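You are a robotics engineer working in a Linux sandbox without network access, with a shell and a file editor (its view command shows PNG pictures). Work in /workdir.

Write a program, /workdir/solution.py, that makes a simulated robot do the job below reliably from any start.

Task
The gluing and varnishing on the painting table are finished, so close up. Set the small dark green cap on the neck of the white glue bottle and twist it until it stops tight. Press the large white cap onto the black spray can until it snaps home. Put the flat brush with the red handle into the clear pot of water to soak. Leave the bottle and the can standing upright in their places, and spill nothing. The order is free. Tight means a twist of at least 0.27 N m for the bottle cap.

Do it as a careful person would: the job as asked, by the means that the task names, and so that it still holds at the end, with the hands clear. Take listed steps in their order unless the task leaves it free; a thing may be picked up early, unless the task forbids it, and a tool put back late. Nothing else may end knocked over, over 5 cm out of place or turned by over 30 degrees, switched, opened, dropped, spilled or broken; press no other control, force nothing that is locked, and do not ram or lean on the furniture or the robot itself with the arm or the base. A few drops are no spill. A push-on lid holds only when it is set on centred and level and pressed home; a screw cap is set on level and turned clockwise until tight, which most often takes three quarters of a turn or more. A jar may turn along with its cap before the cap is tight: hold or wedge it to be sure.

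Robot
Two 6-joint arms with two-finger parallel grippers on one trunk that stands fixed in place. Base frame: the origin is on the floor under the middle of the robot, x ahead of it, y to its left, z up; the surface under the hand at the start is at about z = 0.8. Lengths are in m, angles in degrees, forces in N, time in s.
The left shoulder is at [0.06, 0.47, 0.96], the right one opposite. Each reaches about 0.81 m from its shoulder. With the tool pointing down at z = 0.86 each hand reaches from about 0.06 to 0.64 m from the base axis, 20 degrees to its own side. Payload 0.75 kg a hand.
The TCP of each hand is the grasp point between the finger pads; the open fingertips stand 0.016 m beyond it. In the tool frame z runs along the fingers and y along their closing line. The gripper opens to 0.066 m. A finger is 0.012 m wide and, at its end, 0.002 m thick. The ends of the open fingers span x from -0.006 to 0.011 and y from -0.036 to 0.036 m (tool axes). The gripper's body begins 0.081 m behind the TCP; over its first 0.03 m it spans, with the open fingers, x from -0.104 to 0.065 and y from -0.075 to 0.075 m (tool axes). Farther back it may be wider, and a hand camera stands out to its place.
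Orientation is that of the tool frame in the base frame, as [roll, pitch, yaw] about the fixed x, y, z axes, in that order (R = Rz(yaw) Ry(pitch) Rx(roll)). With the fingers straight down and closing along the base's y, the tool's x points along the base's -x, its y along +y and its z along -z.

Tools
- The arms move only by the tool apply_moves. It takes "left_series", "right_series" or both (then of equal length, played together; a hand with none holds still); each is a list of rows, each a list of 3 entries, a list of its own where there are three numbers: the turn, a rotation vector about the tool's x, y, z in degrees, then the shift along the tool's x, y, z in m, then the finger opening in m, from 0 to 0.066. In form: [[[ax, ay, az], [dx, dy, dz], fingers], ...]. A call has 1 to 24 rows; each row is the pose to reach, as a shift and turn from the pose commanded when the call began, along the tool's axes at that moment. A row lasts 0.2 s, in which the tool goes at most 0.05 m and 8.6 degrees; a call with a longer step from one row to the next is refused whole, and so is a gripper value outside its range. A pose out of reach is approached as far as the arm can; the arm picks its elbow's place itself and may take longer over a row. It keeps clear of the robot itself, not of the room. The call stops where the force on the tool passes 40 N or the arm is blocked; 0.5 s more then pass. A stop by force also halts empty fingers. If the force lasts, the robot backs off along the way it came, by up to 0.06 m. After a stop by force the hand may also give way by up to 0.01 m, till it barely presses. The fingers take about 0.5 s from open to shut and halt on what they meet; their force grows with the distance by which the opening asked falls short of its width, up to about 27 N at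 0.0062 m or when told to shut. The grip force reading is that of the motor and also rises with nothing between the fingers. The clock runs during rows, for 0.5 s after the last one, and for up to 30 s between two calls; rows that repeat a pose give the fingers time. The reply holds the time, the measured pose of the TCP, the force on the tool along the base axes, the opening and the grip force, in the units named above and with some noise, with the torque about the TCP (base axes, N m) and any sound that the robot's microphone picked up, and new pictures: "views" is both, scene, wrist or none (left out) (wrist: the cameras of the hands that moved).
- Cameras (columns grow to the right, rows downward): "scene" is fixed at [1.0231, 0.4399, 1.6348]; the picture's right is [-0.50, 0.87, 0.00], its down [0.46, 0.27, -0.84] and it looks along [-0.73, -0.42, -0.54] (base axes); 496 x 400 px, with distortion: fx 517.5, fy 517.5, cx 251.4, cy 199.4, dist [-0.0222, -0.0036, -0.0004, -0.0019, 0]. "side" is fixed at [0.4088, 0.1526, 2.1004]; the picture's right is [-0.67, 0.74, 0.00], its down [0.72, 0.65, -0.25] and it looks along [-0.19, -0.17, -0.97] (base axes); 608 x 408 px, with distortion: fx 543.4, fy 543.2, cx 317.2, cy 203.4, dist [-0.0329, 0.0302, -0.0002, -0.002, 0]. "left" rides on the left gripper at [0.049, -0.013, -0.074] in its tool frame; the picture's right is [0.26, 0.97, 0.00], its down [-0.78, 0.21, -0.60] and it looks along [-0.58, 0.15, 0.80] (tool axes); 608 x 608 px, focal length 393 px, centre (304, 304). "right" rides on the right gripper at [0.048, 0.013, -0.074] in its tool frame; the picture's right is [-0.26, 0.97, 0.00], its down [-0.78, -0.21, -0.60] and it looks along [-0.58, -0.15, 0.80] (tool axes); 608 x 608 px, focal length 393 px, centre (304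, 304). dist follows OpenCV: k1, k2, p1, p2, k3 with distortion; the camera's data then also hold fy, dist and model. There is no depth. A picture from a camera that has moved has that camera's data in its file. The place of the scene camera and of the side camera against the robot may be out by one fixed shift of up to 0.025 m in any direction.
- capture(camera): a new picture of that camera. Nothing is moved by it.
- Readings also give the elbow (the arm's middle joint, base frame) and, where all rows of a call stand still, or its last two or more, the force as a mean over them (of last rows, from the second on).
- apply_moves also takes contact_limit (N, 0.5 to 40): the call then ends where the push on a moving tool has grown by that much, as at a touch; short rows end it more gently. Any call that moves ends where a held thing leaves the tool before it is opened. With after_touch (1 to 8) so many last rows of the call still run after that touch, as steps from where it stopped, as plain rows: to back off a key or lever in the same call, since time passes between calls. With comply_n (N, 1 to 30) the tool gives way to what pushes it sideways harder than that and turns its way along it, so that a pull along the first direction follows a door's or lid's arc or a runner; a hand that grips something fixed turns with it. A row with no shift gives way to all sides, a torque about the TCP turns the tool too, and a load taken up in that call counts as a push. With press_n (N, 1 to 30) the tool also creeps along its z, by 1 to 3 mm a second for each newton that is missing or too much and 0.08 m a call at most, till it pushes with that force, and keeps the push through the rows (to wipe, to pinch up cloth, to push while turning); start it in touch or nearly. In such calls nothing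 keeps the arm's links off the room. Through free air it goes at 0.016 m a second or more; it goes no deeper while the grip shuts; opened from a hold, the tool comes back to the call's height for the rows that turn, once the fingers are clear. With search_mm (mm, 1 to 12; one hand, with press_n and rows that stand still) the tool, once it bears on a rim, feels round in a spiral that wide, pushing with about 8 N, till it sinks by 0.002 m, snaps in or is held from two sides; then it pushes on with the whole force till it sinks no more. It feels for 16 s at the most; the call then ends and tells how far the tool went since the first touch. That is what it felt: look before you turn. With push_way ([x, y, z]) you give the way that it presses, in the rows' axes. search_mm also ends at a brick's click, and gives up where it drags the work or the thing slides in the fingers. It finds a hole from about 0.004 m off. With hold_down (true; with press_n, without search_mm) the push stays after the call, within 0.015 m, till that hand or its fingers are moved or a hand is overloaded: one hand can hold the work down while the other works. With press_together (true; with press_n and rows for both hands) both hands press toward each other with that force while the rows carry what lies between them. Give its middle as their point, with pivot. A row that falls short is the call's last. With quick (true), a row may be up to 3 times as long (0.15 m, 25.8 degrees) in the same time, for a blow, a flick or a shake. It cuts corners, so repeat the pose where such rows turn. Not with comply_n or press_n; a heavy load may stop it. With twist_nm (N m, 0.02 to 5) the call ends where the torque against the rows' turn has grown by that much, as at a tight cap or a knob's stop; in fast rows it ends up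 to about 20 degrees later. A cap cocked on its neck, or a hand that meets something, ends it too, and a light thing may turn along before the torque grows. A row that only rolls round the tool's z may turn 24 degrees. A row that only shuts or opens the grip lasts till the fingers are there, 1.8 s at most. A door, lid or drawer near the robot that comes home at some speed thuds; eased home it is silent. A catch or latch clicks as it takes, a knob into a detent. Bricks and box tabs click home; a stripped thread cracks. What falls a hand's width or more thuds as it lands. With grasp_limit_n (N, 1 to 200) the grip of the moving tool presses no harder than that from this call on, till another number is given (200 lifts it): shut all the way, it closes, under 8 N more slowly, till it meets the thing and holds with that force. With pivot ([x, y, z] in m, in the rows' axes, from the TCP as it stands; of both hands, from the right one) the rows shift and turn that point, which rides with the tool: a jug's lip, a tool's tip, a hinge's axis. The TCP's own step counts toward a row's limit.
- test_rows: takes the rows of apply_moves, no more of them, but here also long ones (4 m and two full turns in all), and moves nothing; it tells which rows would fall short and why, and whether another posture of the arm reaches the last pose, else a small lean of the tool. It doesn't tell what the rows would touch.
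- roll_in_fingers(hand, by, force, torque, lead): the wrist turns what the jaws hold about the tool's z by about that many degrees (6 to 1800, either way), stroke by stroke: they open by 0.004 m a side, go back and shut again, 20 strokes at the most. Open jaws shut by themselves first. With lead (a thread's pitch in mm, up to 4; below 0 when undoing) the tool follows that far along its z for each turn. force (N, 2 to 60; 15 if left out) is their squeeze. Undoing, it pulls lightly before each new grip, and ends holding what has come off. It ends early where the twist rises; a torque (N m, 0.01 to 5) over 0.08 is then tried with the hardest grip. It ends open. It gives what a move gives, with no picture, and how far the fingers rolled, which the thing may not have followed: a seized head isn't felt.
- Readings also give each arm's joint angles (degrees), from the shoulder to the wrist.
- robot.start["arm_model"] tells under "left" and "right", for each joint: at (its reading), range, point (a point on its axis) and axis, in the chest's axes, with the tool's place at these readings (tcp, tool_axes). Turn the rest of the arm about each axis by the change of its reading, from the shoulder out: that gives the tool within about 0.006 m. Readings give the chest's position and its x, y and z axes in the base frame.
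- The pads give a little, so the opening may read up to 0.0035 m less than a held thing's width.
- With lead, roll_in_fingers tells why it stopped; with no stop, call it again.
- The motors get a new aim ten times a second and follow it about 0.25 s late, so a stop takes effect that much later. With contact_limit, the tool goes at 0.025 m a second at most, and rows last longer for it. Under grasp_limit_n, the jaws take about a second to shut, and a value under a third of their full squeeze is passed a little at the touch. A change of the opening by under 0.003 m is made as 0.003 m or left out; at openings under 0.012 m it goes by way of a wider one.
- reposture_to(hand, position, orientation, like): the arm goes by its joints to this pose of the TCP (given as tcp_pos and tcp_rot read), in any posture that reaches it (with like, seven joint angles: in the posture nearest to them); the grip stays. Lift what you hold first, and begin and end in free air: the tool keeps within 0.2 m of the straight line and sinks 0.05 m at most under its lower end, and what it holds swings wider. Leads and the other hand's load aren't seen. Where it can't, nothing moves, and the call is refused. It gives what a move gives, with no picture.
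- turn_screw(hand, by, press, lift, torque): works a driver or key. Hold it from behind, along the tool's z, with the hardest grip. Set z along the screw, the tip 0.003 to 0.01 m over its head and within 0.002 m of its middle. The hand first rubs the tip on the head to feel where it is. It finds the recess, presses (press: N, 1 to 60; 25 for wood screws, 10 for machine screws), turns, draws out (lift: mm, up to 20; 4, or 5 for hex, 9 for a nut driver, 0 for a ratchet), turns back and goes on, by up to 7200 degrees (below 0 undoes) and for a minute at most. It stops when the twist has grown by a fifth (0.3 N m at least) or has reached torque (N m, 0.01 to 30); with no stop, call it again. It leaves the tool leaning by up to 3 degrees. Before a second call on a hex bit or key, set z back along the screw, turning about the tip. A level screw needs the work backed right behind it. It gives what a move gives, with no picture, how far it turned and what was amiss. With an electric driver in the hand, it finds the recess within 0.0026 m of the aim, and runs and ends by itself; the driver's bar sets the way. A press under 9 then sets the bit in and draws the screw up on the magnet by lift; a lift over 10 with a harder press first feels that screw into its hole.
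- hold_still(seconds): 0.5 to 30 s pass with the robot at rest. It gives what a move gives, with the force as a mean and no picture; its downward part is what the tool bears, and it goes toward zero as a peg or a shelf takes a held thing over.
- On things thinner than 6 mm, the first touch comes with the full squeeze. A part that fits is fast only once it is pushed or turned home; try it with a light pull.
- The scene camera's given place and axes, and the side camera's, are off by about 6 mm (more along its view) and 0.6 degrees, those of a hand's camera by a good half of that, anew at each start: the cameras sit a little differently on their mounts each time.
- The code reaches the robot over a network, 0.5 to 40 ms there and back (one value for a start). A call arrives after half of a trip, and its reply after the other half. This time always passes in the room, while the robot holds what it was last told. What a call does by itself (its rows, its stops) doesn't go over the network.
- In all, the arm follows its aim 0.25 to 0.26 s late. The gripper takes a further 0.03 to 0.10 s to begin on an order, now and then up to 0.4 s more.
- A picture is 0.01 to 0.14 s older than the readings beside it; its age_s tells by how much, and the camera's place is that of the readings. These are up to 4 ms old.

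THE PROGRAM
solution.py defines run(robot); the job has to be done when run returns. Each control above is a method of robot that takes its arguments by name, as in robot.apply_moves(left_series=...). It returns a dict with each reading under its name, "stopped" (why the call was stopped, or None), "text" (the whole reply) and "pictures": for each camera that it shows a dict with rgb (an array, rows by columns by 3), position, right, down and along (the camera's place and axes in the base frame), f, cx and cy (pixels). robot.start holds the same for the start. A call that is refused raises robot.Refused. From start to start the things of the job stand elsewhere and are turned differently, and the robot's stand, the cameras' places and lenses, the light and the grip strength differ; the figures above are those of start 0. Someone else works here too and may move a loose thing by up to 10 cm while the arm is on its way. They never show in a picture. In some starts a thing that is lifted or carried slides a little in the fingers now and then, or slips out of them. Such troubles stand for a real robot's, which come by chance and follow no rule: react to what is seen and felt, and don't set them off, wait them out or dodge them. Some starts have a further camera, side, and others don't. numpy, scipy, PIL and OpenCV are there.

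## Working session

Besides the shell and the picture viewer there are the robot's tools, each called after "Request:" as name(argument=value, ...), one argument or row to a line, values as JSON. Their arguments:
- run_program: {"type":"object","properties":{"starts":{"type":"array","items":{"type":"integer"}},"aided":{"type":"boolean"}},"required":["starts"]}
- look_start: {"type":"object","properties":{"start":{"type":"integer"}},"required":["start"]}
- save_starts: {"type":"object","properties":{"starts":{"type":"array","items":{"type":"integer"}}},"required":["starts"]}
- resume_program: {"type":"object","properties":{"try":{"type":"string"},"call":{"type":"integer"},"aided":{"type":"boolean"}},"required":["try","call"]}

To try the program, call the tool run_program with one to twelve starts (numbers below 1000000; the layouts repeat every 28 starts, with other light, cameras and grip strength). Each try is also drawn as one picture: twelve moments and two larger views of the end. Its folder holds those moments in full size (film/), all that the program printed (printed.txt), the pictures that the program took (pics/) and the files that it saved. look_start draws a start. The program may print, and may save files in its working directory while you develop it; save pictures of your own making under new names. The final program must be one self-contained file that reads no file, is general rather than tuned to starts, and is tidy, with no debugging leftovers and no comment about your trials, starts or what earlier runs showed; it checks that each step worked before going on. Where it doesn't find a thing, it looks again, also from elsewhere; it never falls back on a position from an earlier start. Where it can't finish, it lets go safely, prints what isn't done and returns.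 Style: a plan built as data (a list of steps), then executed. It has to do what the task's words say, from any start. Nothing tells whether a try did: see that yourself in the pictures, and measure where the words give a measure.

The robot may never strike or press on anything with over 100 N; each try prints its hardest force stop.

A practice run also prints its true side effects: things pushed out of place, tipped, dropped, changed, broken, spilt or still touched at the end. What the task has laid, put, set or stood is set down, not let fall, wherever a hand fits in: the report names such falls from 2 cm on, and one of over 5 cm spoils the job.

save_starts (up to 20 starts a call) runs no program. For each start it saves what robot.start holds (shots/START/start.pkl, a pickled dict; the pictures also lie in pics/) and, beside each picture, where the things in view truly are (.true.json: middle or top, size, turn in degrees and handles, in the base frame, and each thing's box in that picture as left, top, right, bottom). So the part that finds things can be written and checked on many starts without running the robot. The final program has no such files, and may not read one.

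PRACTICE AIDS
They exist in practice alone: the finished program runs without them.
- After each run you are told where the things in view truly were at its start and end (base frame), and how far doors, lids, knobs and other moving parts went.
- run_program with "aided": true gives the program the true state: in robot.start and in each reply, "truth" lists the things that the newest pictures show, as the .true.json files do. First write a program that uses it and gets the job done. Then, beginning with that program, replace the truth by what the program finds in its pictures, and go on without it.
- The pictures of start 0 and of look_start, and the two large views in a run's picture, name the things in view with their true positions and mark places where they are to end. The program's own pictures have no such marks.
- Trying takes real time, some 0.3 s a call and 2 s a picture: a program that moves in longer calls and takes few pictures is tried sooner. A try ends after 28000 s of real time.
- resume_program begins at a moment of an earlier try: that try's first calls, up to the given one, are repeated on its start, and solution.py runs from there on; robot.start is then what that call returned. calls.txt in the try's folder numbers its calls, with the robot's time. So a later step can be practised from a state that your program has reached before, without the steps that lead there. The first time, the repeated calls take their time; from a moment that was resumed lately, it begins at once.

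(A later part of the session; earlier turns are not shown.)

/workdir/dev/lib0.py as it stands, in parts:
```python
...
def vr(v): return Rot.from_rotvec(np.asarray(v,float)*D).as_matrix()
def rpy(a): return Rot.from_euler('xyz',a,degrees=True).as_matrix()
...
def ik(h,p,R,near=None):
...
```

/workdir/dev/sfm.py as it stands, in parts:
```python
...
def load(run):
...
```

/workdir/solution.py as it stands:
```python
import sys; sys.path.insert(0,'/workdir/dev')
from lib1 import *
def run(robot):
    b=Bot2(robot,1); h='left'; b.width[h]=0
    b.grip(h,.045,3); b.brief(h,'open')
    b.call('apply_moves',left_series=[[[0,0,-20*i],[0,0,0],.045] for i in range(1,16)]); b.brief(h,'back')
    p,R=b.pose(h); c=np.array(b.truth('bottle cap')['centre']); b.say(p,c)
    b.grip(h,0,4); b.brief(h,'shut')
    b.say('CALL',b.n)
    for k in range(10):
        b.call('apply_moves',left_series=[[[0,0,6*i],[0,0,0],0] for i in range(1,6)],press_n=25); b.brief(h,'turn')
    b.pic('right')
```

View /workdir/start0/pics/000_scene.png

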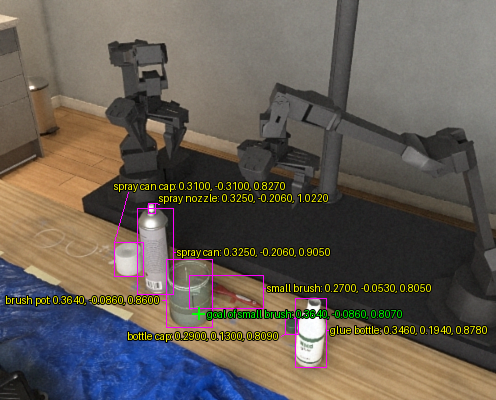

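View /workdir/start0/pics/000_side.png

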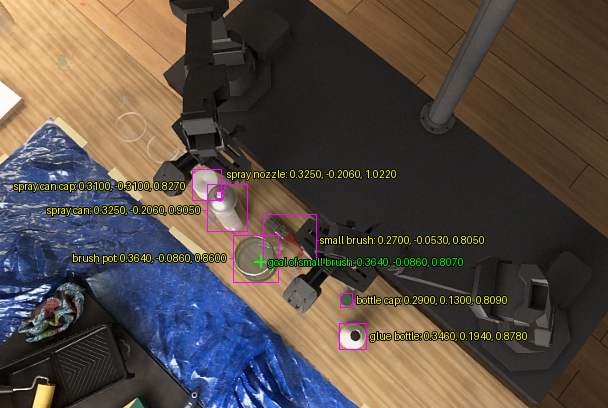

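View /workdir/start0/pics/000_left.png

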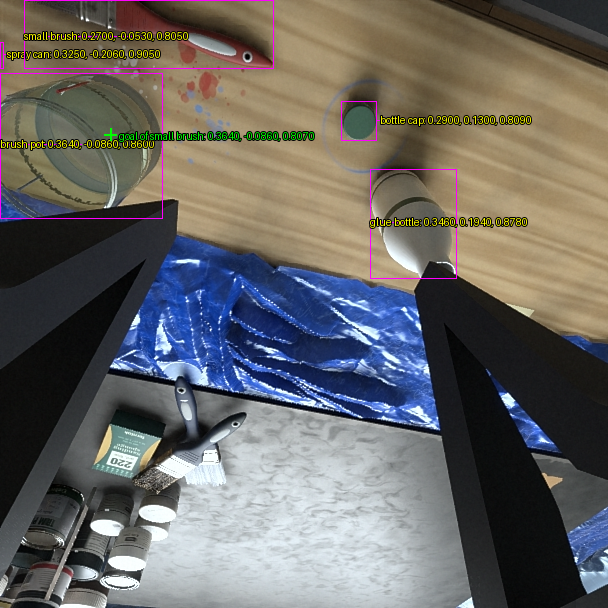

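View /workdir/start0/pics/000_right.png

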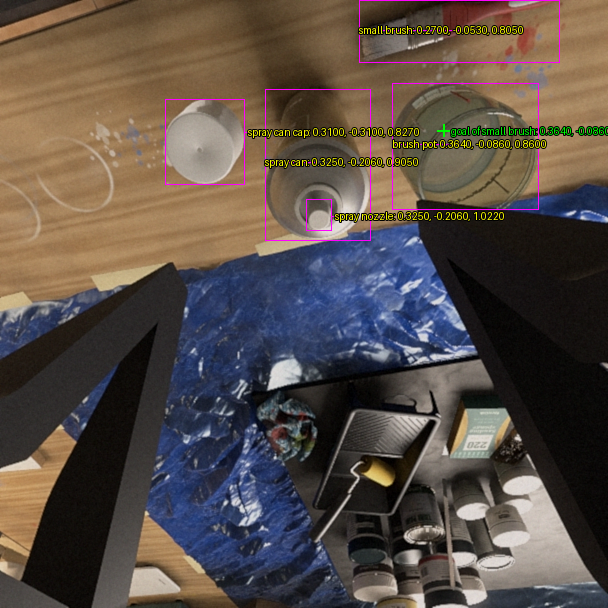

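```bash
cd /workdir/dev; cat an2.py | head -30; cat > an5.py <<'E'
from lib0 import *
import sys
np.set_printoptions(precision=2,suppress=True,linewidth=200)
log=pickle.load(open(sys.argv[1]+'/log.pkl','rb')); h=sys.argv[2]
P=lambda e:(np.array(e[h+'_tcp_pos']),rpy(e[h+'_tcp_rot']))
Q=lambda e:ik(h,*P(e),np.delete(e[h+'_joint angles'],2))
prev=log[0]; cp,cR=P(prev); n=0
for e in log[1:]:
    if 'left_tcp_pos' not in e: continue
    rows=e['kw'].get(h+'_series')
    if rows:
        r=rows[-1]; cp,cR=cp+cR@r[1],cR@vr(r[0]); p,R=P(prev); mp,mR=p+R@r[1],R@vr(r[0])
        q=Q(e); a=ik(h,cp,cR,q); b=ik(h,mp,mR,q)
        print(e['n'],len(rows),'dq',q-Q(prev),'| integ',None if a is None else q-a,'| rebased',None if b is None else q-b); n+=1
        if n>24: break
    prev=e
E
python an5.py ../runs/004_start1 left; python an5.py ../runs/009_start1 left
```

```text
from sfm import *
np.set_printoptions(precision=2,suppress=True,linewidth=200)
def axes(h,q):
    s=SG[h]; p,R,e,w=fk(h,q,True); Ra=Rz(s*q[0]); Rf=Ra@Ry(q[1]+q[2]-90)
    return [s*Ra[:,2],Ra[:,1],Ra[:,1],s*Rf[:,0],(Rf@Rx(s*q[3]))[:,1],s*R[:,2]],[SH[h],SH[h],e,w,w,w]
def grav(h,q):
    p,R,e,w=fk(h,q,True); ax,pt=axes(h,q)
    ms=[(0.8,SH[h]*.35+e*.65,1),(0.75,e*.4+w*.6,2),(0.9,w+R[:,2]*.085-R[:,0]*.012,5)]
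    return np.array([sum(np.cross(c-pt[j],[0,0,-9.81*m])@ax[j] for m,c,k in ms if k>=j) for j in range(6)])
for run in (sys.argv[1:] if __name__=="__main__" else []):
    views,X,ci,pi,e=pickle.load(open(run+'/sfm.pkl','rb'))
    cam={}
    for h in SH:
        A=[];B=[]
        for v in views:
            if v['cam']==h:
                p=np.array(v['read'][h+'_tcp_pos']); R=rpy(v['read'][h+'_tcp_rot']); A.append(R.T@v['R']); B.append(R.T@(v['p']-p))
        cam[h]=(Rot.from_matrix(A).mean().as_matrix(),np.mean(B,0)); print(h,cam[h][1]*1e3,np.std(B,0)*1e3,rv(cam[h][0]))
    prev={}
    for v in views:
        h=v['cam']; R=v['R']@cam[h][0].T; p=v['p']-R@cam[h][1]; v['q']=ik(h,p,R); v['g']=grav(h,v['q'])
        v['s']=np.sign(v['q']-prev.get(h,v['q'])); prev[h]=v['q']
    vs=[v for v in views if v['inl']>100]
    for use in ([0,0],[1,0],[1,1]):
        def res(x):
            o=[]
            for v in vs:
                h=v['cam']; y=x[7:].reshape(2,-1)[int(h=='right')]
                p,R=fk(h,v['q']+y[:6]+use[0]*y[6:12]*v['g']+use[1]*y[12:18]*v['s'])
                pc=p+R@(cam[h][1]+y[18:21]*1e-3); Rc=R@vr(y[21:24])@cam[h][0]
2 17 dq [ -32.25  -13.77   35.44   -4.42  -18.24 -148.99] | integ [-0.14  0.96 -0.09  0.67 -0.02  0.11] | rebased [-0.15  0.95 -0.1   0.62 -0.08  0.11]
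5 5 dq [19.12  5.13 -3.77  4.97 -9.63 41.43] | integ [-0.14 -0.73  0.77  0.01  0.09 -0.2 ] | rebased [ 0.24 -1.52  0.94 -0.89  0.2   0.11]
8 7 dq [  4.87  11.57 -17.53   3.46  19.97  44.13] | integ [-0.27 -0.92  0.79  0.05 -0.47 -0.41] | rebased [-0.3  -0.16 -0.16  0.05 -0.26 -0.37]
11 6 dq [ -1.88 -10.73 -12.66   3.31   5.46  -8.41] | integ [ 0.08  0.89  0.93 -0.16 -0.2   0.02] | rebased [ 0.26  1.7   0.39 -0.31 -0.05  0.17]
14 8 dq [-17.01 -26.33  37.79  -6.62  -4.26  31.04] | integ [-0.21  0.49 -0.29  0.64  0.06 -0.87] | rebased [-0.6  -0.33 -0.81  0.98 -0.05 -1.3 ]
17 8 dq [  1.45  31.44 -38.96  -7.63  -6.47  46.8 ] | integ [-0.61 -0.77  1.33  0.96 -0.7  -0.65] | rebased [-0.54 -1.17  1.49  0.17 -0.74 -0.23]
20 14 dq [ -7.29  -0.49  16.94   6.66  -1.02 -96.54] | integ [-0.35  0.53 -0.24  0.85 -0.06  0.05] | rebased [ 0.14  0.81 -0.93  0.07  0.39  0.83]
23 8 dq [ 34.29  -8.06 -11.03  -3.81  13.47  40.3 ] | integ [-0.29  0.25  0.17  0.25 -0.09 -0.49] | rebased [ 0.6  -0.09  0.65 -0.67 -0.01 -0.21]
26 9 dq [-37.85  24.16 -34.39   4.53  14.92 -13.21] | integ [-0.27 -0.95  1.59  0.64 -0.79 -0.05] | rebased [-0.43 -1.56  1.95  0.72 -0.95  0.11]
29 11 dq [ 36.41 -16.16  55.37  -0.52 -37.69  33.16] | integ [-0.23 -0.26 -0.18  0.05  0.14 -0.36] | rebased [-0.22  0.24 -0.2  -0.4   0.17 -0.29]
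32 6 dq [-18.62 -10.17  -8.48  -0.23  19.24 -52.74] | integ [ 0.19  1.04  0.45  0.24 -0.21  0.37] | rebased [ 0.47  1.16  0.62  0.09 -0.23  0.74]
35 4 dq [11.64  8.08  2.48 -5.66 -7.11 28.23] | integ [-0.16 -0.99  0.23  0.41 -0.21 -0.44] | rebased [-0.09 -2.05  0.07 -0.09 -0.22 -0.48]
38 5 dq [-10.84 -12.94   0.88   7.43  10.41  16.72] | integ [-0.27  0.55  0.55  0.32 -0.53 -0.86] | rebased [ 0.16  1.28  0.27 -0.17 -0.35 -0.43]
41 5 dq [  2.81  16.41 -27.5   -2.92   9.92 -26.6 ] | integ [-0.59 -0.96  1.07  0.57 -0.37  0.08] | rebased [-0.39 -1.33  0.28  0.13  0.18  0.65]
44 7 dq [ 20.54  10.43   6.43   4.51 -14.38   1.55] | integ [-0.18 -0.86  0.65 -0.47  0.54  0.15] | rebased [ 0.02 -0.08  0.03 -0.78  0.78  0.09]
47 10 dq [-37.3   -6.43  -6.82  -2.27   8.32 -18.71] | integ [ 0.01 -0.83  0.85  0.59 -0.32  0.24] | rebased [ 0.3  -0.19  1.    1.07 -0.94  0.45]
50 10 dq [ 33.08 -14.14  37.88  -1.37 -22.25  99.79] | integ [-0.11  0.94 -0.35  0.01  0.21 -0.18] | rebased [-0.49  1.41 -0.19 -0.3   0.15 -0.59]
53 20 dq [ -22.37   20.95  -28.3    -0.25    6.46 -160.51] | integ [-0.12 -0.69  0.7   0.59 -0.07  0.02] | rebased [-0.41 -1.66  1.21  0.88 -0.38 -0.19]
56 15 dq [ 11.21 -32.88  41.32   0.13  -7.98 113.77] | integ [-0.25  1.01 -0.25  0.11 -0.18 -0.57] | rebased [-0.03  1.71 -0.49 -0.43 -0.38 -0.32]
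59 5 dq [-19.29 -14.5   -8.03   0.33  13.06 -14.43] | integ [-0.44  0.23  1.2   0.62 -0.65 -0.18] | rebased [-0.48 -0.69  1.23  0.65 -0.34  0.1 ]
62 7 dq [ 13.43  -6.39  31.21 -11.58 -38.75 -23.8 ] | integ [-0.68  0.67 -0.5   0.78  0.16 -0.4 ] | rebased [-0.35  0.33 -1.28 -0.04  0.83 -0.23]
65 6 dq [-12.7   25.41 -42.73  10.63  25.06  16.68] | integ [-0.37 -1.15  1.34  0.46 -0.78 -0.7 ] | rebased [ 0.12 -1.69  1.63  0.03 -0.87 -0.51]
68 6 dq [21.04 13.42  1.13 -2.16 -2.86  2.18] | integ [-0.48 -0.86  0.59  0.44  0.14 -0.25] | rebased [-0.59  0.21 -0.51  0.31  0.88 -0.07]
71 7 dq [-24.42  -2.54 -16.11   3.25  23.09  -9.36] | integ [-0.31  0.17  1.28  0.53 -0.77 -0.09] | rebased [ 0.36  0.87  0.63  0.03 -0.7   0.27]
74 6 dq [ 10.17 -28.98  32.06  -0.21  -4.06  14.32] | integ [-0.65  0.53 -0.24  0.63 -0.12 -0.86] | rebased [ 0.19  0.39 -0.98 -0.09  0.31 -0.24]
2 15 dq [  -8.11   -3.83   28.49    1.01  -25.34 -107.12] | integ [ 0.18  0.95 -0.27 -0.05  0.13  0.31] | rebased [ 0.17  0.95 -0.25 -0.13  0.05  0.31]
3 5 dq [ -0.2    8.19  14.73   0.17 -25.19  -0.46] | integ [ 0.14 -0.52 -0.6  -0.02  0.48  0.18] | rebased [-0.03 -1.41 -0.37  0.04  0.33 -0.15]
4 1 dq [ 0.02  1.14  0.54  0.04 -0.62 -0.04] | integ [ 0.12 -0.81 -0.41  0.07  0.19 -0.01] | rebased [-0.01 -0.27  0.17  0.09 -0.29 -0.19]
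5 4 dq [-0.16  3.59  1.9   0.2  -5.4  -0.39] | integ [-0.03 -0.98 -0.2   0.17  0.23 -0.24] | rebased [-0.16 -0.15  0.21  0.1   0.02 -0.23]
6 1 dq [ 0.01  0.35  0.02 -0.02 -0.1   0.01] | integ [-0.03 -0.63 -0.18  0.01  0.41 -0.13] | rebased [ 0.01  0.35  0.02 -0.17  0.18  0.11]
7 1 dq [ 0.03  0.05 -0.02  0.23 -0.44 -0.23] | integ [ 0.   -0.58 -0.2   0.09  0.43 -0.26] | rebased [ 0.03  0.05 -0.02  0.08  0.02 -0.13]
8 1 dq [ 0.01  0.81  0.05  0.06 -1.28 -0.05] | integ [ 0.01 -0.83 -0.46  0.11  0.52 -0.26] | rebased [ 0.01 -0.24 -0.28  0.02  0.09  0.  ]
10 4 dq [-0.04  0.05  0.1   0.01 -0.15 -0.05] | integ [-0.03 -0.78 -0.36  0.12  0.37 -0.3 ] | rebased [-0.04  0.05  0.1   0.01 -0.15 -0.05]
12 11 dq [ -0.03 -14.12 -19.1   -0.3   35.48   0.7 ] | integ [-0.11  1.22  0.62  0.27 -0.33 -0.6 ] | rebased [-0.03  1.79  1.15  0.18 -0.66 -0.32]
14 23 dq [-15.62   6.07 -14.1    0.33   5.03 144.37] | integ [-0.13 -0.64  0.59  0.48 -0.09 -0.57] | rebased [-0.28 -1.96  0.07  0.62  0.24 -0.28]
15 1 dq [-0.03  1.95 -0.15 -0.43 -0.15  0.54] | integ [-0.41 -0.66  0.53  0.65 -0.03 -0.29] | rebased [-0.31 -0.01 -0.08  0.19  0.09  0.26]
16 1 dq [ 0.24  0.03 -0.08 -0.    0.05  0.04] | integ [-0.17 -0.63  0.45  0.26  0.01 -0.24] | rebased [ 0.24  0.03 -0.08 -0.39  0.04  0.06]
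17 4 dq [ 0.11  0.64  5.33 -0.06 -6.57 -0.02] | integ [-0.04 -0.86 -0.05  0.19  0.14 -0.1 ] | rebased [ 0.11 -0.23 -0.51 -0.08  0.14  0.14]
18 1 dq [-0.04  0.03  0.21  0.02 -0.04  0.05] | integ [-0.08 -0.83  0.16  0.42 -0.42 -0.08] | rebased [-0.04  0.03  0.21  0.23 -0.56  0.03]
19 1 dq [-0.08  0.13  0.03  0.07  0.44 -0.1 ] | integ [-0.16 -0.71  0.19  0.65 -0.27 -0.2 ] | rebased [-0.08  0.13  0.03  0.24  0.14 -0.12]
20 1 dq [ 0.02  0.25 -0.05 -0.06  0.11  0.03] | integ [-0.14 -0.46  0.14  0.67  0.   -0.19] | rebased [ 0.02  0.25 -0.05  0.02  0.28  0.01]
21 1 dq [ 0.02 -0.04  0.06 -0.23 -0.19  0.06] | integ [-0.12 -0.5   0.2   0.5   0.03 -0.14] | rebased [ 0.02 -0.04  0.06 -0.17  0.02  0.05]
22 1 dq [ 0.    0.    0.01  0.   -0.02 -0.  ] | integ [-0.12 -0.5   0.22  0.36  0.1  -0.12] | rebased [ 0.    0.    0.02 -0.14  0.08  0.02]
23 1 dq [ 0.    0.01  0.01 -0.01 -0.12  0.01] | integ [-0.12 -0.49  0.23  0.21  0.08 -0.09] | rebased [ 0.    0.01  0.01 -0.15 -0.02  0.03]
26 1 dq [-0.02  0.03  0.03 -0.05 -0.46 -0.01] | integ [-0.14 -0.56 -0.17  0.16  0.16 -0.09] | rebased [-0.02 -0.07 -0.4  -0.05  0.07 -0.  ]
27 1 dq [-0.03  0.01  0.36  0.08 -0.58 -0.05] | integ [-0.16 -0.66 -0.24  0.23  0.11 -0.13] | rebased [-0.03 -0.1  -0.07  0.08 -0.04 -0.04]
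28 1 dq [ 0.01 -0.03  0.49  0.   -0.46 -0.  ] | integ [-0.15 -0.8  -0.18  0.23  0.19 -0.12] | rebased [ 0.01 -0.14  0.06 -0.    0.08  0.01]
29 1 dq [ 0.01  0.26  0.2   0.   -0.45 -0.  ] | integ [-0.14 -0.66 -0.4   0.23  0.27 -0.12] | rebased [ 0.01  0.14 -0.22 -0.    0.08  0.01]
30 1 dq [ 0.   -0.11  0.21 -0.05 -0.49  0.01] | integ [-0.14 -0.89 -0.61  0.18  0.31 -0.1 ] | rebased [ 0.   -0.23 -0.21 -0.05  0.04  0.02]
31 1 dq [-0.02 -0.21  0.33  0.05 -0.53 -0.03] | integ [-0.16 -1.22 -0.69  0.24  0.32 -0.12] | rebased [-0.02 -0.33 -0.08  0.05  0.   -0.02]
```

```bash
cd /workdir/dev; cat > an6.py <<'E'
import pickle,json,glob,numpy as np
np.set_printoptions(precision=3,suppress=True,linewidth=200)
for r in ('004_start1','004_start30'):
    Y,cam=pickle.load(open('../runs/%s/cal.pkl'%r,'rb')); print(Y); print(cam)
s=pickle.load(open('../shots/0/start.pkl','rb')); print(s.keys()); print(s['arm_model']['left'])
for k in range(28):
    T={}
    for f in glob.glob('../shots/%d/**/*.true.json'%k,recursive=True):
        j=json.load(open(f)); j=j if isinstance(j,list) else j.get('things',j)
        for t in j: T[t['name']]=t
    P={n:np.array(T[n]['centre'][:2]) for n in T}
    d=lambda a,b:np.linalg.norm(P[a]-P[b])
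    print(k,'bot',P['glue bottle'],'gc',P['bottle cap'],'pot',P['brush pot'],'can',P['spray can'],'wc',P['spray can cap'],'br',P['small brush'],T['small brush']['yaw'],'| gc-b %.3f gc-p %.3f b-p %.3f wc-c %.3f c-p %.3f br-p %.3f'%(d('bottle cap','glue bottle'),d('bottle cap','brush pot'),d('glue bottle','brush pot'),d('spray can cap','spray can'),d('spray can','brush pot'),d('small brush','brush pot')))
E
python an6.py
```

```text
[[ 0.252 -0.212  0.265 -1.134  0.801 -0.495  0.     0.006 -0.08   0.097  0.08   0.     1.385  4.615  1.114  0.108 -0.272 -0.041]
 [ 0.002 -0.395  0.62   0.465 -0.586 -0.926  0.    -0.011 -0.013 -0.035  0.029  0.    -3.126 -1.334  1.148  0.079  0.108 -0.018]]
{'left': (array([[ 0.258, -0.775, -0.577],
       [ 0.966,  0.206,  0.155],
       [-0.001, -0.597,  0.802]]), array([ 0.048, -0.013, -0.074])), 'right': (array([[-0.254, -0.775, -0.578],
       [ 0.967, -0.204, -0.152],
       [-0.   , -0.598,  0.802]]), array([ 0.048,  0.013, -0.075]))}
[[-0.527 -0.061 -0.184  1.321 -0.487  1.123  0.     0.014 -0.055  0.067  0.066  0.    -0.906 -3.464  3.105 -0.23  -0.2    0.013]
 [-0.852  0.006 -0.052  2.766 -0.721 -2.737  0.     0.013 -0.031 -0.09  -0.036  0.     2.29   2.248 -6.224  0.026 -0.064 -0.089]]
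{'left': (array([[ 0.256, -0.776, -0.577],
       [ 0.967,  0.205,  0.153],
       [-0.   , -0.596,  0.803]]), array([ 0.049, -0.013, -0.074])), 'right': (array([[-0.256, -0.776, -0.577],
       [ 0.967, -0.206, -0.152],
       [-0.001, -0.597,  0.802]]), array([ 0.049,  0.012, -0.075]))}
dict_keys(['stopped', 'text', 'time_s', 'left_tcp_pos', 'left_tcp_rot', 'left_wrist_force', 'left_moment', 'left_gripper_width', 'left_grasp_force', 'left_joint angles', 'left_elbow', 'right_tcp_pos', 'right_tcp_rot', 'right_wrist_force', 'right_moment', 'right_gripper_width', 'right_grasp_force', 'right_joint angles', 'right_elbow', 'chest position', 'chest axes', 'pictures', 'arm_model'])
{'at': [60.92, 24.26, 0.0, 44.91, -0.03, 111.51, 60.78], 'range': [[-175.0, 175.0], [-104.0, 70.0], [0.0, 0.0], [2.0, 178.0], [-175.0, 175.0], [-105.0, 126.0], [-175.0, 175.0]], 'point': [[0.06, 0.47, -0.0481], [0.06, 0.47, 0.0], [0.06, 0.47, 0.0], [0.1463, 0.3148, 0.249], [0.2372, 0.1515, 0.3201], [0.2826, 0.0698, 0.3557], [0.282, 0.0709, 0.251]], 'axis': [[0.0, 0.0, -1.0], [0.8739, 0.4861, 0.0], [0.0, 0.0, 0.0], [0.8739, 0.4861, 0.0], [-0.4543, 0.8168, -0.3556], [0.8738, 0.4862, 0.0004], [0.0054, -0.0105, 0.9999]], 'slides': [False, False, False, False, False, False, False], 'tcp': [0.2816, 0.0719, 0.156], 'tool_axes': [[-1.0, 0.0015, 0.0046], [0.0015, 0.9999, 0.0105], [-0.0046, 0.0105, -0.9999]]}
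0 bot [0.346 0.194] gc [0.29 0.13] pot [ 0.364 -0.086] can [ 0.325 -0.206] wc [ 0.31 -0.31] br [ 0.27  -0.053] -90.0 | gc-b 0.085 gc-p 0.228 b-p 0.281 wc-c 0.105 c-p 0.126 br-p 0.100
1 bot [0.396 0.223] gc [0.29 0.18] pot [0.404 0.009] can [ 0.415 -0.164] wc [ 0.31 -0.26] br [ 0.321 -0.005] 90.0 | gc-b 0.114 gc-p 0.206 b-p 0.214 wc-c 0.142 c-p 0.173 br-p 0.084
2 bot [0.427 0.229] gc [0.34 0.18] pot [0.435 0.003] can [ 0.464 -0.196] wc [ 0.36 -0.26] br [0.31  0.044] 71.0 | gc-b 0.100 gc-p 0.201 b-p 0.226 wc-c 0.122 c-p 0.201 br-p 0.132
3 bot [0.404 0.104] gc [0.34 0.13] pot [ 0.419 -0.064] can [ 0.46  -0.204] wc [ 0.36 -0.31] br [ 0.314 -0.14 ] 99.0 | gc-b 0.069 gc-p 0.209 b-p 0.169 wc-c 0.146 c-p 0.146 br-p 0.130
4 bot [0.4   0.054] gc [0.34 0.13] pot [ 0.452 -0.129] can [ 0.468 -0.268] wc [ 0.36 -0.31] br [ 0.292 -0.032] -67.0 | gc-b 0.097 gc-p 0.282 b-p 0.190 wc-c 0.116 c-p 0.140 br-p 0.187
5 bot [0.424 0.248] gc [0.34 0.18] pot [ 0.413 -0.035] can [ 0.301 -0.168] wc [ 0.36 -0.26] br [0.356 0.06 ] 179.0 | gc-b 0.108 gc-p 0.227 b-p 0.283 wc-c 0.109 c-p 0.174 br-p 0.111
6 bot [0.407 0.226] gc [0.29 0.18] pot [ 0.37  -0.042] can [ 0.401 -0.171] wc [ 0.31 -0.26] br [ 0.246 -0.034] -74.0 | gc-b 0.126 gc-p 0.236 b-p 0.271 wc-c 0.127 c-p 0.133 br-p 0.124
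7 bot [0.417 0.104] gc [0.34 0.13] pot [ 0.426 -0.129] can [ 0.46  -0.264] wc [ 0.36 -0.31] br [ 0.369 -0.005] 10.0 | gc-b 0.081 gc-p 0.273 b-p 0.233 wc-c 0.110 c-p 0.139 br-p 0.136
8 bot [0.391 0.112] gc [0.34 0.18] pot [ 0.446 -0.002] can [ 0.463 -0.127] wc [ 0.36 -0.26] br [ 0.321 -0.095] -110.0 | gc-b 0.085 gc-p 0.211 b-p 0.127 wc-c 0.168 c-p 0.126 br-p 0.156
9 bot [0.509 0.113] gc [0.39 0.18] pot [ 0.473 -0.041] can [ 0.516 -0.231] wc [ 0.41 -0.26] br [ 0.333 -0.093] -84.0 | gc-b 0.137 gc-p 0.236 b-p 0.158 wc-c 0.110 c-p 0.195 br-p 0.149
10 bot [0.459 0.201] gc [0.34 0.23] pot [0.384 0.086] can [ 0.451 -0.19 ] wc [ 0.36 -0.21] br [ 0.276 -0.118] 81.0 | gc-b 0.122 gc-p 0.151 b-p 0.137 wc-c 0.093 c-p 0.284 br-p 0.231
11 bot [0.355 0.193] gc [0.29 0.18] pot [0.392 0.005] can [ 0.413 -0.203] wc [ 0.31 -0.26] br [ 0.278 -0.104] 73.0 | gc-b 0.066 gc-p 0.203 b-p 0.192 wc-c 0.118 c-p 0.209 br-p 0.158
12 bot [0.404 0.094] gc [0.34 0.13] pot [ 0.446 -0.036] can [ 0.329 -0.202] wc [ 0.36 -0.31] br [ 0.297 -0.027] 63.0 | gc-b 0.073 gc-p 0.197 b-p 0.137 wc-c 0.112 c-p 0.203 br-p 0.149
13 bot [0.473 0.139] gc [0.39 0.13] pot [ 0.48  -0.024] can [ 0.517 -0.267] wc [ 0.41 -0.31] br [ 0.377 -0.033] 96.0 | gc-b 0.083 gc-p 0.178 b-p 0.163 wc-c 0.115 c-p 0.246 br-p 0.103Traceback (most recent call last):
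  File "/workdir/dev/an6.py", line 13, in <module>
    print(k,'bot',P['glue bottle'],'gc',P['bottle cap'],'pot',P['brush pot'],'can',P['spray can'],'wc',P['spray can cap'],'br',P['small brush'],T['small brush']['yaw'],'| gc-b %.3f gc-p %.3f b-p %.3f wc-c %.3f c-p %.3f br-p %.3f'%(d('bottle cap','glue bottle'),d('bottle cap','brush pot'),d('glue bottle','brush pot'),d('spray can cap','spray can'),d('spray can','brush pot'),d('small brush','brush pot')))
                                        ~^^^^^^^^^^^^^^
KeyError: 'bottle cap'
```

```bash
mkdir -p /workdir/dev/src; cd /workdir/dev/src; cat > 1_geometry.py <<'E'
"""Close up the painting table: cap the spray can and the glue bottle, and put the brush to soak.

The hand cameras survey the table, which also calibrates both arms. Each thing is then found by
fitting its outline to the pictures, and looked at again from close by before it is touched.
Lengths are in metres, angles in degrees, forces in newtons.
"""
from dataclasses import dataclass

import cv2
import numpy as np
from scipy.spatial import cKDTree
from scipy.spatial.transform import Rotation

TABLE = 0.8
UP = np.array([0.0, 0.0, 1.0])


class Trouble(Exception):
    """A step did not work."""


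# ---------------------------------------------------------------- geometry

def unit(v):
    return v / np.maximum(np.linalg.norm(v, axis=-1, keepdims=True), 1e-12)


def turn(axis, degrees):
    """Rotation matrices about the x, y or z axis."""
    angle = np.radians(degrees)
    k = 'xyz'.index(axis)
    i, j = (k + 1) % 3, (k + 2) % 3
    R = np.zeros(np.shape(angle) + (3, 3))
    R[..., k, k] = 1
    R[..., i, i] = R[..., j, j] = np.cos(angle)
    R[..., j, i], R[..., i, j] = np.sin(angle), -np.sin(angle)
    return R


def from_rotvec(v):
    return Rotation.from_rotvec(v, degrees=True).as_matrix()


def to_rotvec(R):
    return Rotation.from_matrix(R).as_rotvec(degrees=True)


def swing(a, b):
    """The least rotation that takes direction a to direction b."""
    return Rotation.align_vectors([b], [a])[0].as_matrix()


def angle_between(a, b):
    return np.degrees(np.arccos(np.clip(unit(a) @ unit(b), -1, 1)))


def bearing(v):
    return np.degrees(np.arctan2(v[1], v[0]))


def pointing(heading, tilt=0.0, roll=0.0):
    """Tool axes: fingers down, leant by tilt toward heading, then rolled about themselves."""
    return turn('z', heading) @ turn('y', 180 - tilt) @ turn('z', roll)


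class Pose:
    """A place p with axes R; both may have a leading batch axis."""

    def __init__(self, p=(0, 0, 0), R=np.eye(3)):
        self.p, self.R = np.array(p, float), np.array(R, float)

    @property
    def axis(self):
        return self.R[..., 2]

    def __call__(self, points):
        """Take an array of points from this frame into its parent."""
        return np.asarray(points) @ self.R.swapaxes(-1, -2) + self.p[..., None, :]

    def __matmul__(self, other):
        return Pose(self.p + self.R @ other.p, self.R @ other.R)

    def inverse(self):
        return Pose(-self.R.T @ self.p, self.R.T)

    def shifted(self, shift):
        return Pose(self.p + shift, self.R)

    def nudged(self, six):
        """Shift and turn along the pose's own axes."""
        return self @ Pose(six[:3], from_rotvec(six[3:]))

    def offset_to(self, other):
        """The shift and turn, along the pose's own axes, that lead to another pose."""
        step = self.inverse() @ other
        return np.r_[step.p, to_rotvec(step.R)]


def jacobian(function, x, step=1e-3):
    value = function(x)
    return value, np.stack([(function(x + d) - value) / step for d in np.eye(len(x)) * step], -1)


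def robust_step(x, residual, slope, scale, noise):
    """One Gauss-Newton step that ignores residuals far over scale; x has a unit normal prior."""
    weight = 1 / (1 + (residual / scale) ** 2) ** 2 / noise ** 2
    normal = slope.T @ (slope * weight[:, None]) + np.eye(len(x))
    return x - np.linalg.solve(normal, slope.T @ (weight * residual) + x)


def block(near, far, spacing=0.009):
    """Points on a solid between two rectangles, each given as (x0, x1, y0, y1, z)."""
    near, far = np.array(near), np.array(far)
    span = np.maximum(near[[1, 3]] - near[[0, 2]], far[[1, 3]] - far[[0, 2]])
    counts = np.ceil(np.abs(np.r_[span, far[4] - near[4]]) / spacing).astype(int) + 1
    grid = np.stack(np.meshgrid(*[np.linspace(0, 1, n) for n in counts]), -1).reshape(-1, 3)
    u, v, w = grid[((grid == 0) | (grid == 1)).any(1)].T
    x0, x1, y0, y1, z = (near + w[:, None] * (far - near)).T
    return np.c_[x0 + u * (x1 - x0), y0 + v * (y1 - y0), z]


E
cat > 2_arm.py <<'E'
# ---------------------------------------------------------------- the arms

UPPER_ARM, ELBOW_OFFSET, FOREARM, HAND_LENGTH = 0.3, 0.06, 0.3, 0.1997
LINK_RADIUS = 0.04
JOINT_LOW = np.array([-170, -98, 8, -165, -98, -165])
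JOINT_HIGH = np.array([170, 65, 172, 165, 120, 165])
FRICTION_BAND = np.array([0.15, 0.8, 0.45, 0.2, 0.2, 0.2])  # how far a joint trails its aim
WRIST_TO_TOOL = turn('y', 90)
FULLY_OPEN = 0.066
PLATFORM_EDGE, PLATFORM_TOP = 0.21, 0.835

# The hand in its tool frame: finger rail, motor, the two cameras and the wrist.
HAND_BODY = np.vstack([block((*face, z0), (*face, z1), 0.012) for face, z0, z1 in [
    ((-0.017, 0.021, -0.076, 0.076), -0.097, -0.073),
    ((-0.040, 0.018, -0.020, 0.020), -0.135, -0.097),
    ((-0.115, -0.060, -0.023, 0.023), -0.140, -0.095),
    ((0.042, 0.063, -0.027, 0.027), -0.093, -0.070),
    ((-0.022, 0.022, -0.022, 0.022), -0.200, -0.135)]])
# One finger, with its pad in the plane y = 0.
FINGER_BASE = (-0.021, 0.021, 0.0, 0.032)
FINGER = np.vstack([block((*FINGER_BASE, -0.05), (-0.003, 0.007, 0.0, 0.002, 0.016)),
                    block((*FINGER_BASE, -0.073), (*FINGER_BASE, -0.05), 0.012)])


def both_fingers(points, opening):
    """Points of one finger, placed on both sides of the jaws."""
    one = points + [0, opening / 2, 0]
    return [one, one * [1, -1, 1]]


class Arm:
    """One arm. Its joint angles q are the true ones: the readings plus the calibrated offsets."""

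    def __init__(self, robot, name):
        self.robot, self.name = robot, name
        self.side = 1 if name == 'left' else -1
        self.shoulder = np.array([0.06, 0.47 * self.side, 0.96])
        self.offsets = np.zeros(6)
        self.opening = FULLY_OPEN
        self.held = self.hold = None  # the thing in the jaws and its pose in the tool frame
        self.slack = np.zeros(6)  # the side of its friction band on which each joint stands
        self.aim = None  # the commanded joint angles, as readings
        self.read(robot.start)
        self.camera_as_read = self.frames(self.reading)[0].inverse() @ camera_pose(
            robot.start['pictures'][name])
        self.camera = self.camera_as_read

    # Kinematics

    def frames(self, q):
        """The tool's pose, the elbow and the wrist centre at these joint angles."""
        q = np.moveaxis(np.asarray(q, float), -1, 0)
        waist = turn('z', -self.side * q[0])
        elbow = self.shoulder + waist @ turn('y', q[1]) @ [ELBOW_OFFSET, 0, UPPER_ARM]
        forearm = waist @ turn('y', q[1] + q[2] - 90)
        wrist = elbow + FOREARM * forearm[..., 0]
        R = (forearm @ turn('x', -self.side * q[3]) @ turn('y', q[4])
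             @ turn('x', -self.side * q[5]) @ WRIST_TO_TOOL)
        return Pose(wrist + HAND_LENGTH * R[..., 2], R), elbow, wrist

    def solve(self, pose, near=None):
        """Joint angles for a pose, with the wrist bent the way that is nearer to near, or None."""
        near = [0, 0, 0, 0, 90, 0] if near is None else near
        x, y, z = pose.p - HAND_LENGTH * pose.axis - self.shoulder
        upper, kink = np.hypot(UPPER_ARM, ELBOW_OFFSET), np.arctan2(ELBOW_OFFSET, UPPER_ARM)
        cosine = (x * x + y * y + z * z - upper ** 2 - FOREARM ** 2) / (2 * upper * FOREARM)
        if abs(cosine) > 0.97:
            return None
        bend = np.arccos(cosine)
        lean = np.arctan2(np.hypot(x, y), z) - np.arctan2(
            FOREARM * np.sin(bend), upper + FOREARM * cosine)
        waist, shoulder, elbow = np.degrees([np.arctan2(y, x), lean - kink, bend + kink])
        M = (turn('z', waist) @ turn('y', shoulder + elbow - 90)).T @ pose.R @ WRIST_TO_TOOL.T
        choices = [np.r_[waist, shoulder, elbow, np.degrees([
            np.arctan2(s * M[1, 0], -s * M[2, 0]), s * np.arccos(np.clip(M[0, 0], -1, 1)),
            np.arctan2(s * M[0, 1], s * M[0, 2])])] for s in (1, -1)]
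        choices = np.array(choices) * [-self.side, 1, 1, -self.side, 1, -self.side]
        q = min(choices, key=lambda q: np.abs(q - near)[3:5].sum())
        return q if np.all(q >= JOINT_LOW) and np.all(q <= JOINT_HIGH) else None

    def sharpen(self, q, pose):
        """Refine coarse joint readings with the finer reading of the tool's pose."""
        weight = np.array([2e4, 2e4, 2e4, 30, 30, 30])
        error, slope = jacobian(lambda a: weight * pose.offset_to(self.frames(a)[0]), q)
        return q - np.linalg.solve(slope.T @ slope + 30 * np.eye(6), slope.T @ error)

    def line(self, start, goal, spacing=0.01):
        """Joint angles along a straight move from posture start to pose goal, or None."""
        origin = self.frames(start)[0]
        six = origin.offset_to(goal)
        count = int(max(np.linalg.norm(six[:3]) / spacing, np.linalg.norm(six[3:]) / 3)) + 1
        path = [start]
        for k in range(1, count + 1):
            q = self.solve(origin.nudged(six * k / count), path[-1])
            if q is None or np.abs(q - path[-1]).max() > 25:
                return None
            path.append(q)
        return np.array(path)

    def hand_points(self, opening):
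        return np.vstack([HAND_BODY, *both_fingers(FINGER, opening)])

    def link_points(self, q):
        """Points along the middle of the upper arm and the forearm."""
        _, elbow, wrist = self.frames(q)
        share = np.linspace(0, 1, 12)[:, None]
        elbow, wrist = elbow[..., None, :], wrist[..., None, :]
        return np.concatenate([elbow + share * (end - elbow) for end in (self.shoulder, wrist)], -2)

    # Readings

    def read(self, reply):
        def get(key):
            return np.array(reply[f'{self.name}_{key}'], float)
        R = Rotation.from_euler('xyz', get('tcp_rot'), degrees=True).as_matrix()
        self.reading = self.sharpen(np.delete(get('joint angles'), 2), Pose(get('tcp_pos'), R))
        lag = 0 if self.aim is None else np.clip(self.aim - self.reading, -2, 2)
        self.aim = self.reading + lag
        self.width = float(get('gripper_width'))
        self.force, self.moment = get('wrist_force'), get('moment')

    @property
    def q(self):
        return self.reading + self.offsets

    @property
    def pose(self):
        return self.frames(self.q)[0]

    # Motion

    def play(self, aims, **options):
        """Send up to 24 commanded postures as rows; tell why the call stopped, if it did."""
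        base = self.frames(self.aim)[0]
        steps = [base.offset_to(self.frames(aim)[0]) for aim in aims]
        rows = [[six[3:].tolist(), six[:3].tolist(), self.opening] for six in steps]
        reply = self.robot.apply_moves(**{f'{self.name}_series': rows}, **options)
        self.aim = aims[-1]
        self.read(reply)
        return reply['stopped']

    def follow(self, path, pace=1.0, **options):
        """Move along a path of postures, easing in and out and leading each joint's friction."""
        path = np.vstack([self.q, path[1:]])
        tool = self.frames(path)[0]
        turned = np.linalg.norm(to_rotvec(tool.R[:-1].swapaxes(1, 2) @ tool.R[1:]), axis=1)
        moved = np.linalg.norm(np.diff(tool.p, axis=0), axis=1)
        cost = np.r_[0, np.cumsum(np.maximum(moved / 0.018, turned / 4) / pace + 1e-9)]
        phase = np.linspace(0, 1, int(cost[-1]) + 2)
        marks = cost[-1] * (phase - 0.6 * np.sin(2 * np.pi * phase) / (2 * np.pi))
        postures = np.stack([np.interp(marks, cost, joint) for joint in path.T], 1)
        aims, aim = [], self.aim
        for step in np.diff(postures, axis=0):
            slack = np.clip(self.slack + 8 * step / FRICTION_BAND, -1, 1)
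            aim = aim + step + FRICTION_BAND * (slack - self.slack)
            self.slack = slack
            aims.append(aim)
        for first in range(0, len(aims), 24):
            stopped = self.play(aims[first:first + 24], **options)
            if stopped:
                return stopped
        return None

    def slide(self, goal, pace=1.0, **options):
        """Move straight to a pose; tell why the move stopped, if it did."""
        path = self.line(self.q, goal)
        if path is None:
            raise Trouble(f'the {self.name} arm cannot make the move')
        return self.follow(path, pace, **options)

    def reach(self, goal, pace=1.0, tolerance=0.002):
        """Move straight to a pose through free air and settle there.

        The big joints stick too much for fine moves, so the wrist takes out the last sideways error.
        """
        for attempt in range(3):
            if attempt and np.linalg.norm(goal.p - self.pose.p) < 0.002:
                break
            if self.slide(goal, pace):
                raise Trouble(f'the {self.name} hand met something')
        for _ in range(4):
            pose, _, wrist = self.frames(self.q)
            if np.linalg.norm(np.cross(goal.p - pose.p, pose.axis)) < tolerance:
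                break
            R = swing(pose.axis, unit(goal.p - wrist)) @ pose.R
            self.slide(Pose(wrist + HAND_LENGTH * R[:, 2], R))

    def jaws(self, opening, **options):
        self.opening = opening
        self.play([self.aim] * 3, **options)


class Obstacles:
    """What an arm has to keep clear of: points on things and on the other arm, and the furniture."""

    def __init__(self, arm, clouds, other):
        self.arm = arm
        self.solids = cKDTree(np.vstack([other.pose(other.hand_points(other.opening)), *clouds]))
        self.links = cKDTree(other.link_points(other.q))

    def gaps(self, points):
        """Each point's distance from the nearest obstacle, up to 0.1."""
        return np.minimum(self.solids.query(points, distance_upper_bound=0.1)[0],
                          self.links.query(points, distance_upper_bound=0.15)[0] - LINK_RADIUS
                          ).clip(None, 0.1)

    @staticmethod
    def headroom(points):
        """Each point's distance from the table top and from the robot's platform."""
        beyond = np.maximum(points[..., [0, 2]] - [PLATFORM_EDGE, PLATFORM_TOP], 0)
        return np.minimum(points[..., 2] - TABLE, np.linalg.norm(beyond, axis=-1))

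    def clearance(self, path, opening=None, load=None):
        """The least room that arm, hand and load have anywhere on a path of postures.

        The fingers and the load may go down to the table.
        """
        arm, path = self.arm, np.atleast_2d(path)
        tool = arm.frames(path)[0]
        local = arm.hand_points(arm.opening if opening is None else opening)
        hand = tool(local if load is None else np.vstack([local, load]))
        links = arm.link_points(path)
        return min(self.gaps(hand).min(), self.gaps(links).min() - LINK_RADIUS,
                   self.headroom(hand[:, :len(HAND_BODY)]).min(),
                   self.headroom(hand).min() + 0.03,
                   self.headroom(links).min() - LINK_RADIUS)

    def route(self, goal, load=None):
        """A path of postures from the present one to goal that keeps well clear."""
        arm = self.arm
        start = arm.q
        margin = min(0.04, *(0.8 * self.clearance(q, load=load) for q in (start, goal)))

        def leg(a, b):
            path = np.linspace(a, b, int(np.abs(b - a).max() / 3) + 2)
            clear = all(self.clearance(part, load=load) >= margin for part in (path[::5], path))
            return path if clear else None

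        def raised(q, rise, inward):
            """The posture with the arm lifted at the shoulder and folded a little."""
            return np.clip(q + [0, -rise - inward, inward, 0, rise, 0], JOINT_LOW, JOINT_HIGH)

        middle = (start + goal) / 2
        detours = [[]] + [[raised(q, rise, inward) for q in ends]
                          for rise in (8, 16, 28, 40) for inward in (0, 20)
                          for ends in ([middle], [start, goal])]
        for detour in detours:
            stops, legs = [start, *detour, goal], []
            for a, b in zip(stops, stops[1:]):
                legs.append(leg(a, b))
                if legs[-1] is None:
                    break
            else:
                return np.vstack(legs)
        raise Trouble(f'the {arm.name} arm has no clear way')


def camera_pose(picture):
    axes = np.array([picture['right'], picture['down'], picture['along']], float).T
    return Pose(picture['position'], Rotation.from_matrix(axes).as_matrix())


E
cd ..; cat > build.py <<'E'
import glob,sys
src=''.join(open(f).read() for f in sorted(glob.glob('/workdir/dev/src/*.py')))
open('/workdir/dev/robo.py','w').write(src)
if len(sys.argv)>1 and sys.argv[1]=='final': open('/workdir/solution.py','w').write(src)
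E
python build.py; cat > opt1.py <<'E'
from robo import *
import pickle,sys
np.set_printoptions(precision=2,suppress=True,linewidth=200)
class Rb: start=pickle.load(open('../shots/0/start.pkl','rb'))
a=Arm(Rb,'left'); print(len(HAND_BODY),len(FINGER),a.reading,a.solve(a.pose))
rng=np.random.default_rng(int(sys.argv[1]))
# coverage grid
G=np.array([[x,y,z] for x in np.arange(.24,.56,.04) for y in np.arange(-.12,.37,.04) for z in (.81,.92)])
def proj(cam,P):
    c=cam.inverse()(P); return c[:,:2]/np.maximum(c[:,2:],1e-3)*392.6+303.5
mask=np.ones((608,608),np.uint8)
for f in both_fingers(FINGER,.066):
    f=f[f[:,2]>-.055]
    cv2.fillConvexPoly(mask,cv2.convexHull(proj(a.camera,f).clip(-3000,3000).astype(np.int32)),0)
mask=cv2.erode(mask,np.ones((25,25),np.uint8),borderValue=0)
def cover(q):
    uv=proj(a.frames(q)[0]@a.camera,G).astype(int).clip(0,607); return mask[uv[:,1],uv[:,0]]>0
C=[]
while len(C)<1500:
    par=np.array([round(rng.uniform(.2,.46),2),round(rng.uniform(.02,.42),2),round(rng.uniform(1.10,1.18),2),rng.integers(-12,12)*15,rng.choice([0,10,20,30]),rng.integers(-12,12)*15])
    P=Pose(par[:3],pointing(*par[3:])); q=a.solve(P)
    if q is None or q[4]<30 or abs(q[5])>150 or abs(q[3])>70 or q[4]>116: continue
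    if P(a.hand_points(.066))[:,2].min()<1.08: continue
    c=cover(q)
    if c.mean()<.42: continue
    cam=P@a.camera
    def f(x):
        T=Pose([x[6]*.05,x[7]*.05,x[8]*.003],turn('z',x[9]*10))
        c2=T@a.frames(q+x[:6]*[.7,.7,.7,2.5,2.5,2.5])[0]@a.camera.nudged(x[10:]*[.0007,.0007,.0007,.3,.3,.3])
        return cam.offset_to(c2)/[.0007,.0007,.0007,.12,.12,.12]
    J=jacobian(f,np.zeros(16))[1]; C.append((par,q,c,J.T@J))
W=[]
for p,R in (([.34,.18,.82],pointing(0)),([.3,.0,.82],pointing(90,30)),([.4,-.1,.87],pointing(-60,80)),([.4,.2,.96],pointing(-120))):
    q=a.solve(Pose(p,R),[0,0,0,0,-30 if p[2]==.87 else 90,0])
    W.append(jacobian(lambda x:a.frames(q+x[:6]*[.7,.7,.7,2.5,2.5,2.5])[0].p*1e3,np.zeros(16))[1])
W=np.vstack(W)
def cost(S,v=False):
    H=sum(C[i][3] for i in S)+np.eye(16); e=np.sqrt(np.trace(W@np.linalg.solve(H,W.T))/4)
    n=sum(C[i][2].astype(int) for i in S); c=np.mean(np.maximum(3.0-n,0)**2)
    if v: print('err',e,'cov',c,np.bincount(n))
    return e+3*c
for N in (5,6):
    S=list(rng.choice(len(C),N))
    for it in range(3):
        for k in range(N): S[k]=min(range(len(C)),key=lambda i:cost(S[:k]+[i]+S[k+1:]))
    cost(S,True)
    for i in sorted(S,key=lambda i:C[i][1][5]): print(C[i][0],C[i][1],C[i][2].mean())
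E
time python opt1.py 0
```

```text
616 240 [ 60.94  24.16  45.06  -0.03 111.46  60.82] [ 60.94  24.16  45.06  -0.03 111.46  60.82]Traceback (most recent call last):
  File "/workdir/dev/opt1.py", line 35, in <module>
    W.append(jacobian(lambda x:a.frames(q+x[:6]*[.7,.7,.7,2.5,2.5,2.5])[0].p*1e3,np.zeros(16))[1])
             ~~~~~~~~^^^^^^^^^^^^^^^^^^^^^^^^^^^^^^^^^^^^^^^^^^^^^^^^^^^^^^^^^^^^^^^^^^^^^^^^^
  File "/workdir/dev/robo.py", line 100, in jacobian
    value = function(x)
  File "/workdir/dev/opt1.py", line 35, in <lambda>
    W.append(jacobian(lambda x:a.frames(q+x[:6]*[.7,.7,.7,2.5,2.5,2.5])[0].p*1e3,np.zeros(16))[1])
                                        ~^~~~~~~~~~~~~~~~~~~~~~~~~~~~~
TypeError: unsupported operand type(s) for +: 'NoneType' and 'float'

real	0m6.334s
user	0m6.279s
sys	0m0.065s
```

```bash
cd /workdir/dev; sed -i 's/(\[.4,-.1,.87\],pointing(-60,80))/([.4,-.1,.87],pointing(-59.2,80))/; s/(\[.4,.2,.96\],pointing(-120))/([.4,.2,.96],pointing(-90))/; s/(\[.3,.0,.82\],pointing(90,30))/([.3,.0,.82],pointing(-90,30))/' opt1.py; time python opt1.py 0; python opt1.py 1
```

```text
616 240 [ 60.94  24.16  45.06  -0.03 111.46  60.82] [ 60.94  24.16  45.06  -0.03 111.46  60.82]
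err 6.347471517017603 cov 0.0 [  0   0   0  56 136  42]
[   0.42    0.29    1.17    0.     30.   -180.  ] [  34.68   -6.3    81.2   -16.78   80.14 -146.11] 0.6239316239316239
[  0.44   0.36   1.15 -90.    30.    15.  ] [  1.53   5.49  71.    30.6  100.91 -96.85] 0.7051282051282052
[  0.2    0.4    1.15 -45.    30.    45.  ] [ -0.5  -52.18 116.16  20.94  93.72 -84.96] 0.9273504273504274
[  0.26   0.25   1.16  60.    20.   165.  ] [ 59.28  -4.42  78.18 -19.23 115.06 -52.57] 0.7735042735042735
[  0.2    0.33   1.18  45.    10.   120.  ] [ 54.93 -25.31  91.77 -10.87 114.88 -24.53] 0.9102564102564102
err 6.316926375114447 cov 0.0 [ 0  0  0 34 89 78 33]
[  0.38   0.39   1.11 -90.    10.    30.  ] [   8.06   -6.41   88.39    9.96   96.5  -110.68] 0.7478632478632479
[  0.2    0.4    1.15 -45.    30.    45.  ] [ -0.5  -52.18 116.16  20.94  93.72 -84.96] 0.9273504273504274
[  0.2    0.26   1.11   0.    30.   135.  ] [ 79.18 -27.4  111.86 -29.41  89.44 -57.13] 0.6623931623931624
[  0.29   0.29   1.13  45.    30.   135.  ] [ 57.54 -11.44  94.36 -29.98 102.39 -37.65] 0.8290598290598291
[  0.26   0.19   1.16  30.    30.   120.  ] [ 71.01  -0.42  76.43 -30.99 107.58 -27.62] 0.7905982905982906
[   0.32    0.15    1.16 -135.     30.    165.  ] [ 37.03  13.81  57.54  31.81 110.04 107.81] 0.5128205128205128
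616 240 [ 60.94  24.16  45.06  -0.03 111.46  60.82] [ 60.94  24.16  45.06  -0.03 111.46  60.82]
err 6.336215287681913 cov 0.0 [  0   0   0  81 129  24]
[  0.37   0.41   1.16 -45.    20.    60.  ] [   2.56  -16.25   90.22   13.35   90.97 -100.44] 0.9017094017094017
[  0.27   0.35   1.17 -30.    10.    60.  ] [ 29.7  -24.95  93.58   0.05 101.38 -60.28] 0.9401709401709402
[  0.26   0.06   1.17  15.    30.   105.  ] [ 76.63  24.86  38.19 -33.14 113.9  -27.93] 0.47435897435897434
[   0.22    0.39    1.12 -105.     30.   -105.  ] [ -5.06 -32.32 113.24  29.56 107.82   1.99] 0.6324786324786325
[ 0.2   0.1   1.18  0.   10.   15.  ] [ 74.11  10.99  52.56 -10.48 113.33  54.69] 0.8076923076923077
err 6.31190712243757 cov 0.0 [ 0  0  0 92 74 39 29]
[  0.37   0.41   1.16 -45.    20.    60.  ] [   2.56  -16.25   90.22   13.35   90.97 -100.44] 0.9017094017094017
[  0.21   0.37   1.15 -75.    30.    15.  ] [  1.64 -42.46 112.76  29.02  99.04 -80.98] 0.7649572649572649
[  0.21   0.4    1.14  15.    20.   120.  ] [ 46.22 -42.64 111.88 -17.74 100.32 -63.59] 0.7777777777777778
[  0.26   0.06   1.17  15.    30.   105.  ] [ 76.63  24.86  38.19 -33.14 113.9  -27.93] 0.47435897435897434
[ 0.21  0.12  1.16 15.   30.   75.  ] [ 81.89   5.94  68.44 -31.25 106.91  12.93] 0.6410256410256411
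[   0.36    0.21    1.16 -135.     30.    165.  ] [ 27.07  14.32  56.79  31.72 115.21  99.26] 0.46153846153846156
real	0m12.952s
user	0m13.075s
sys	0m0.068s
```

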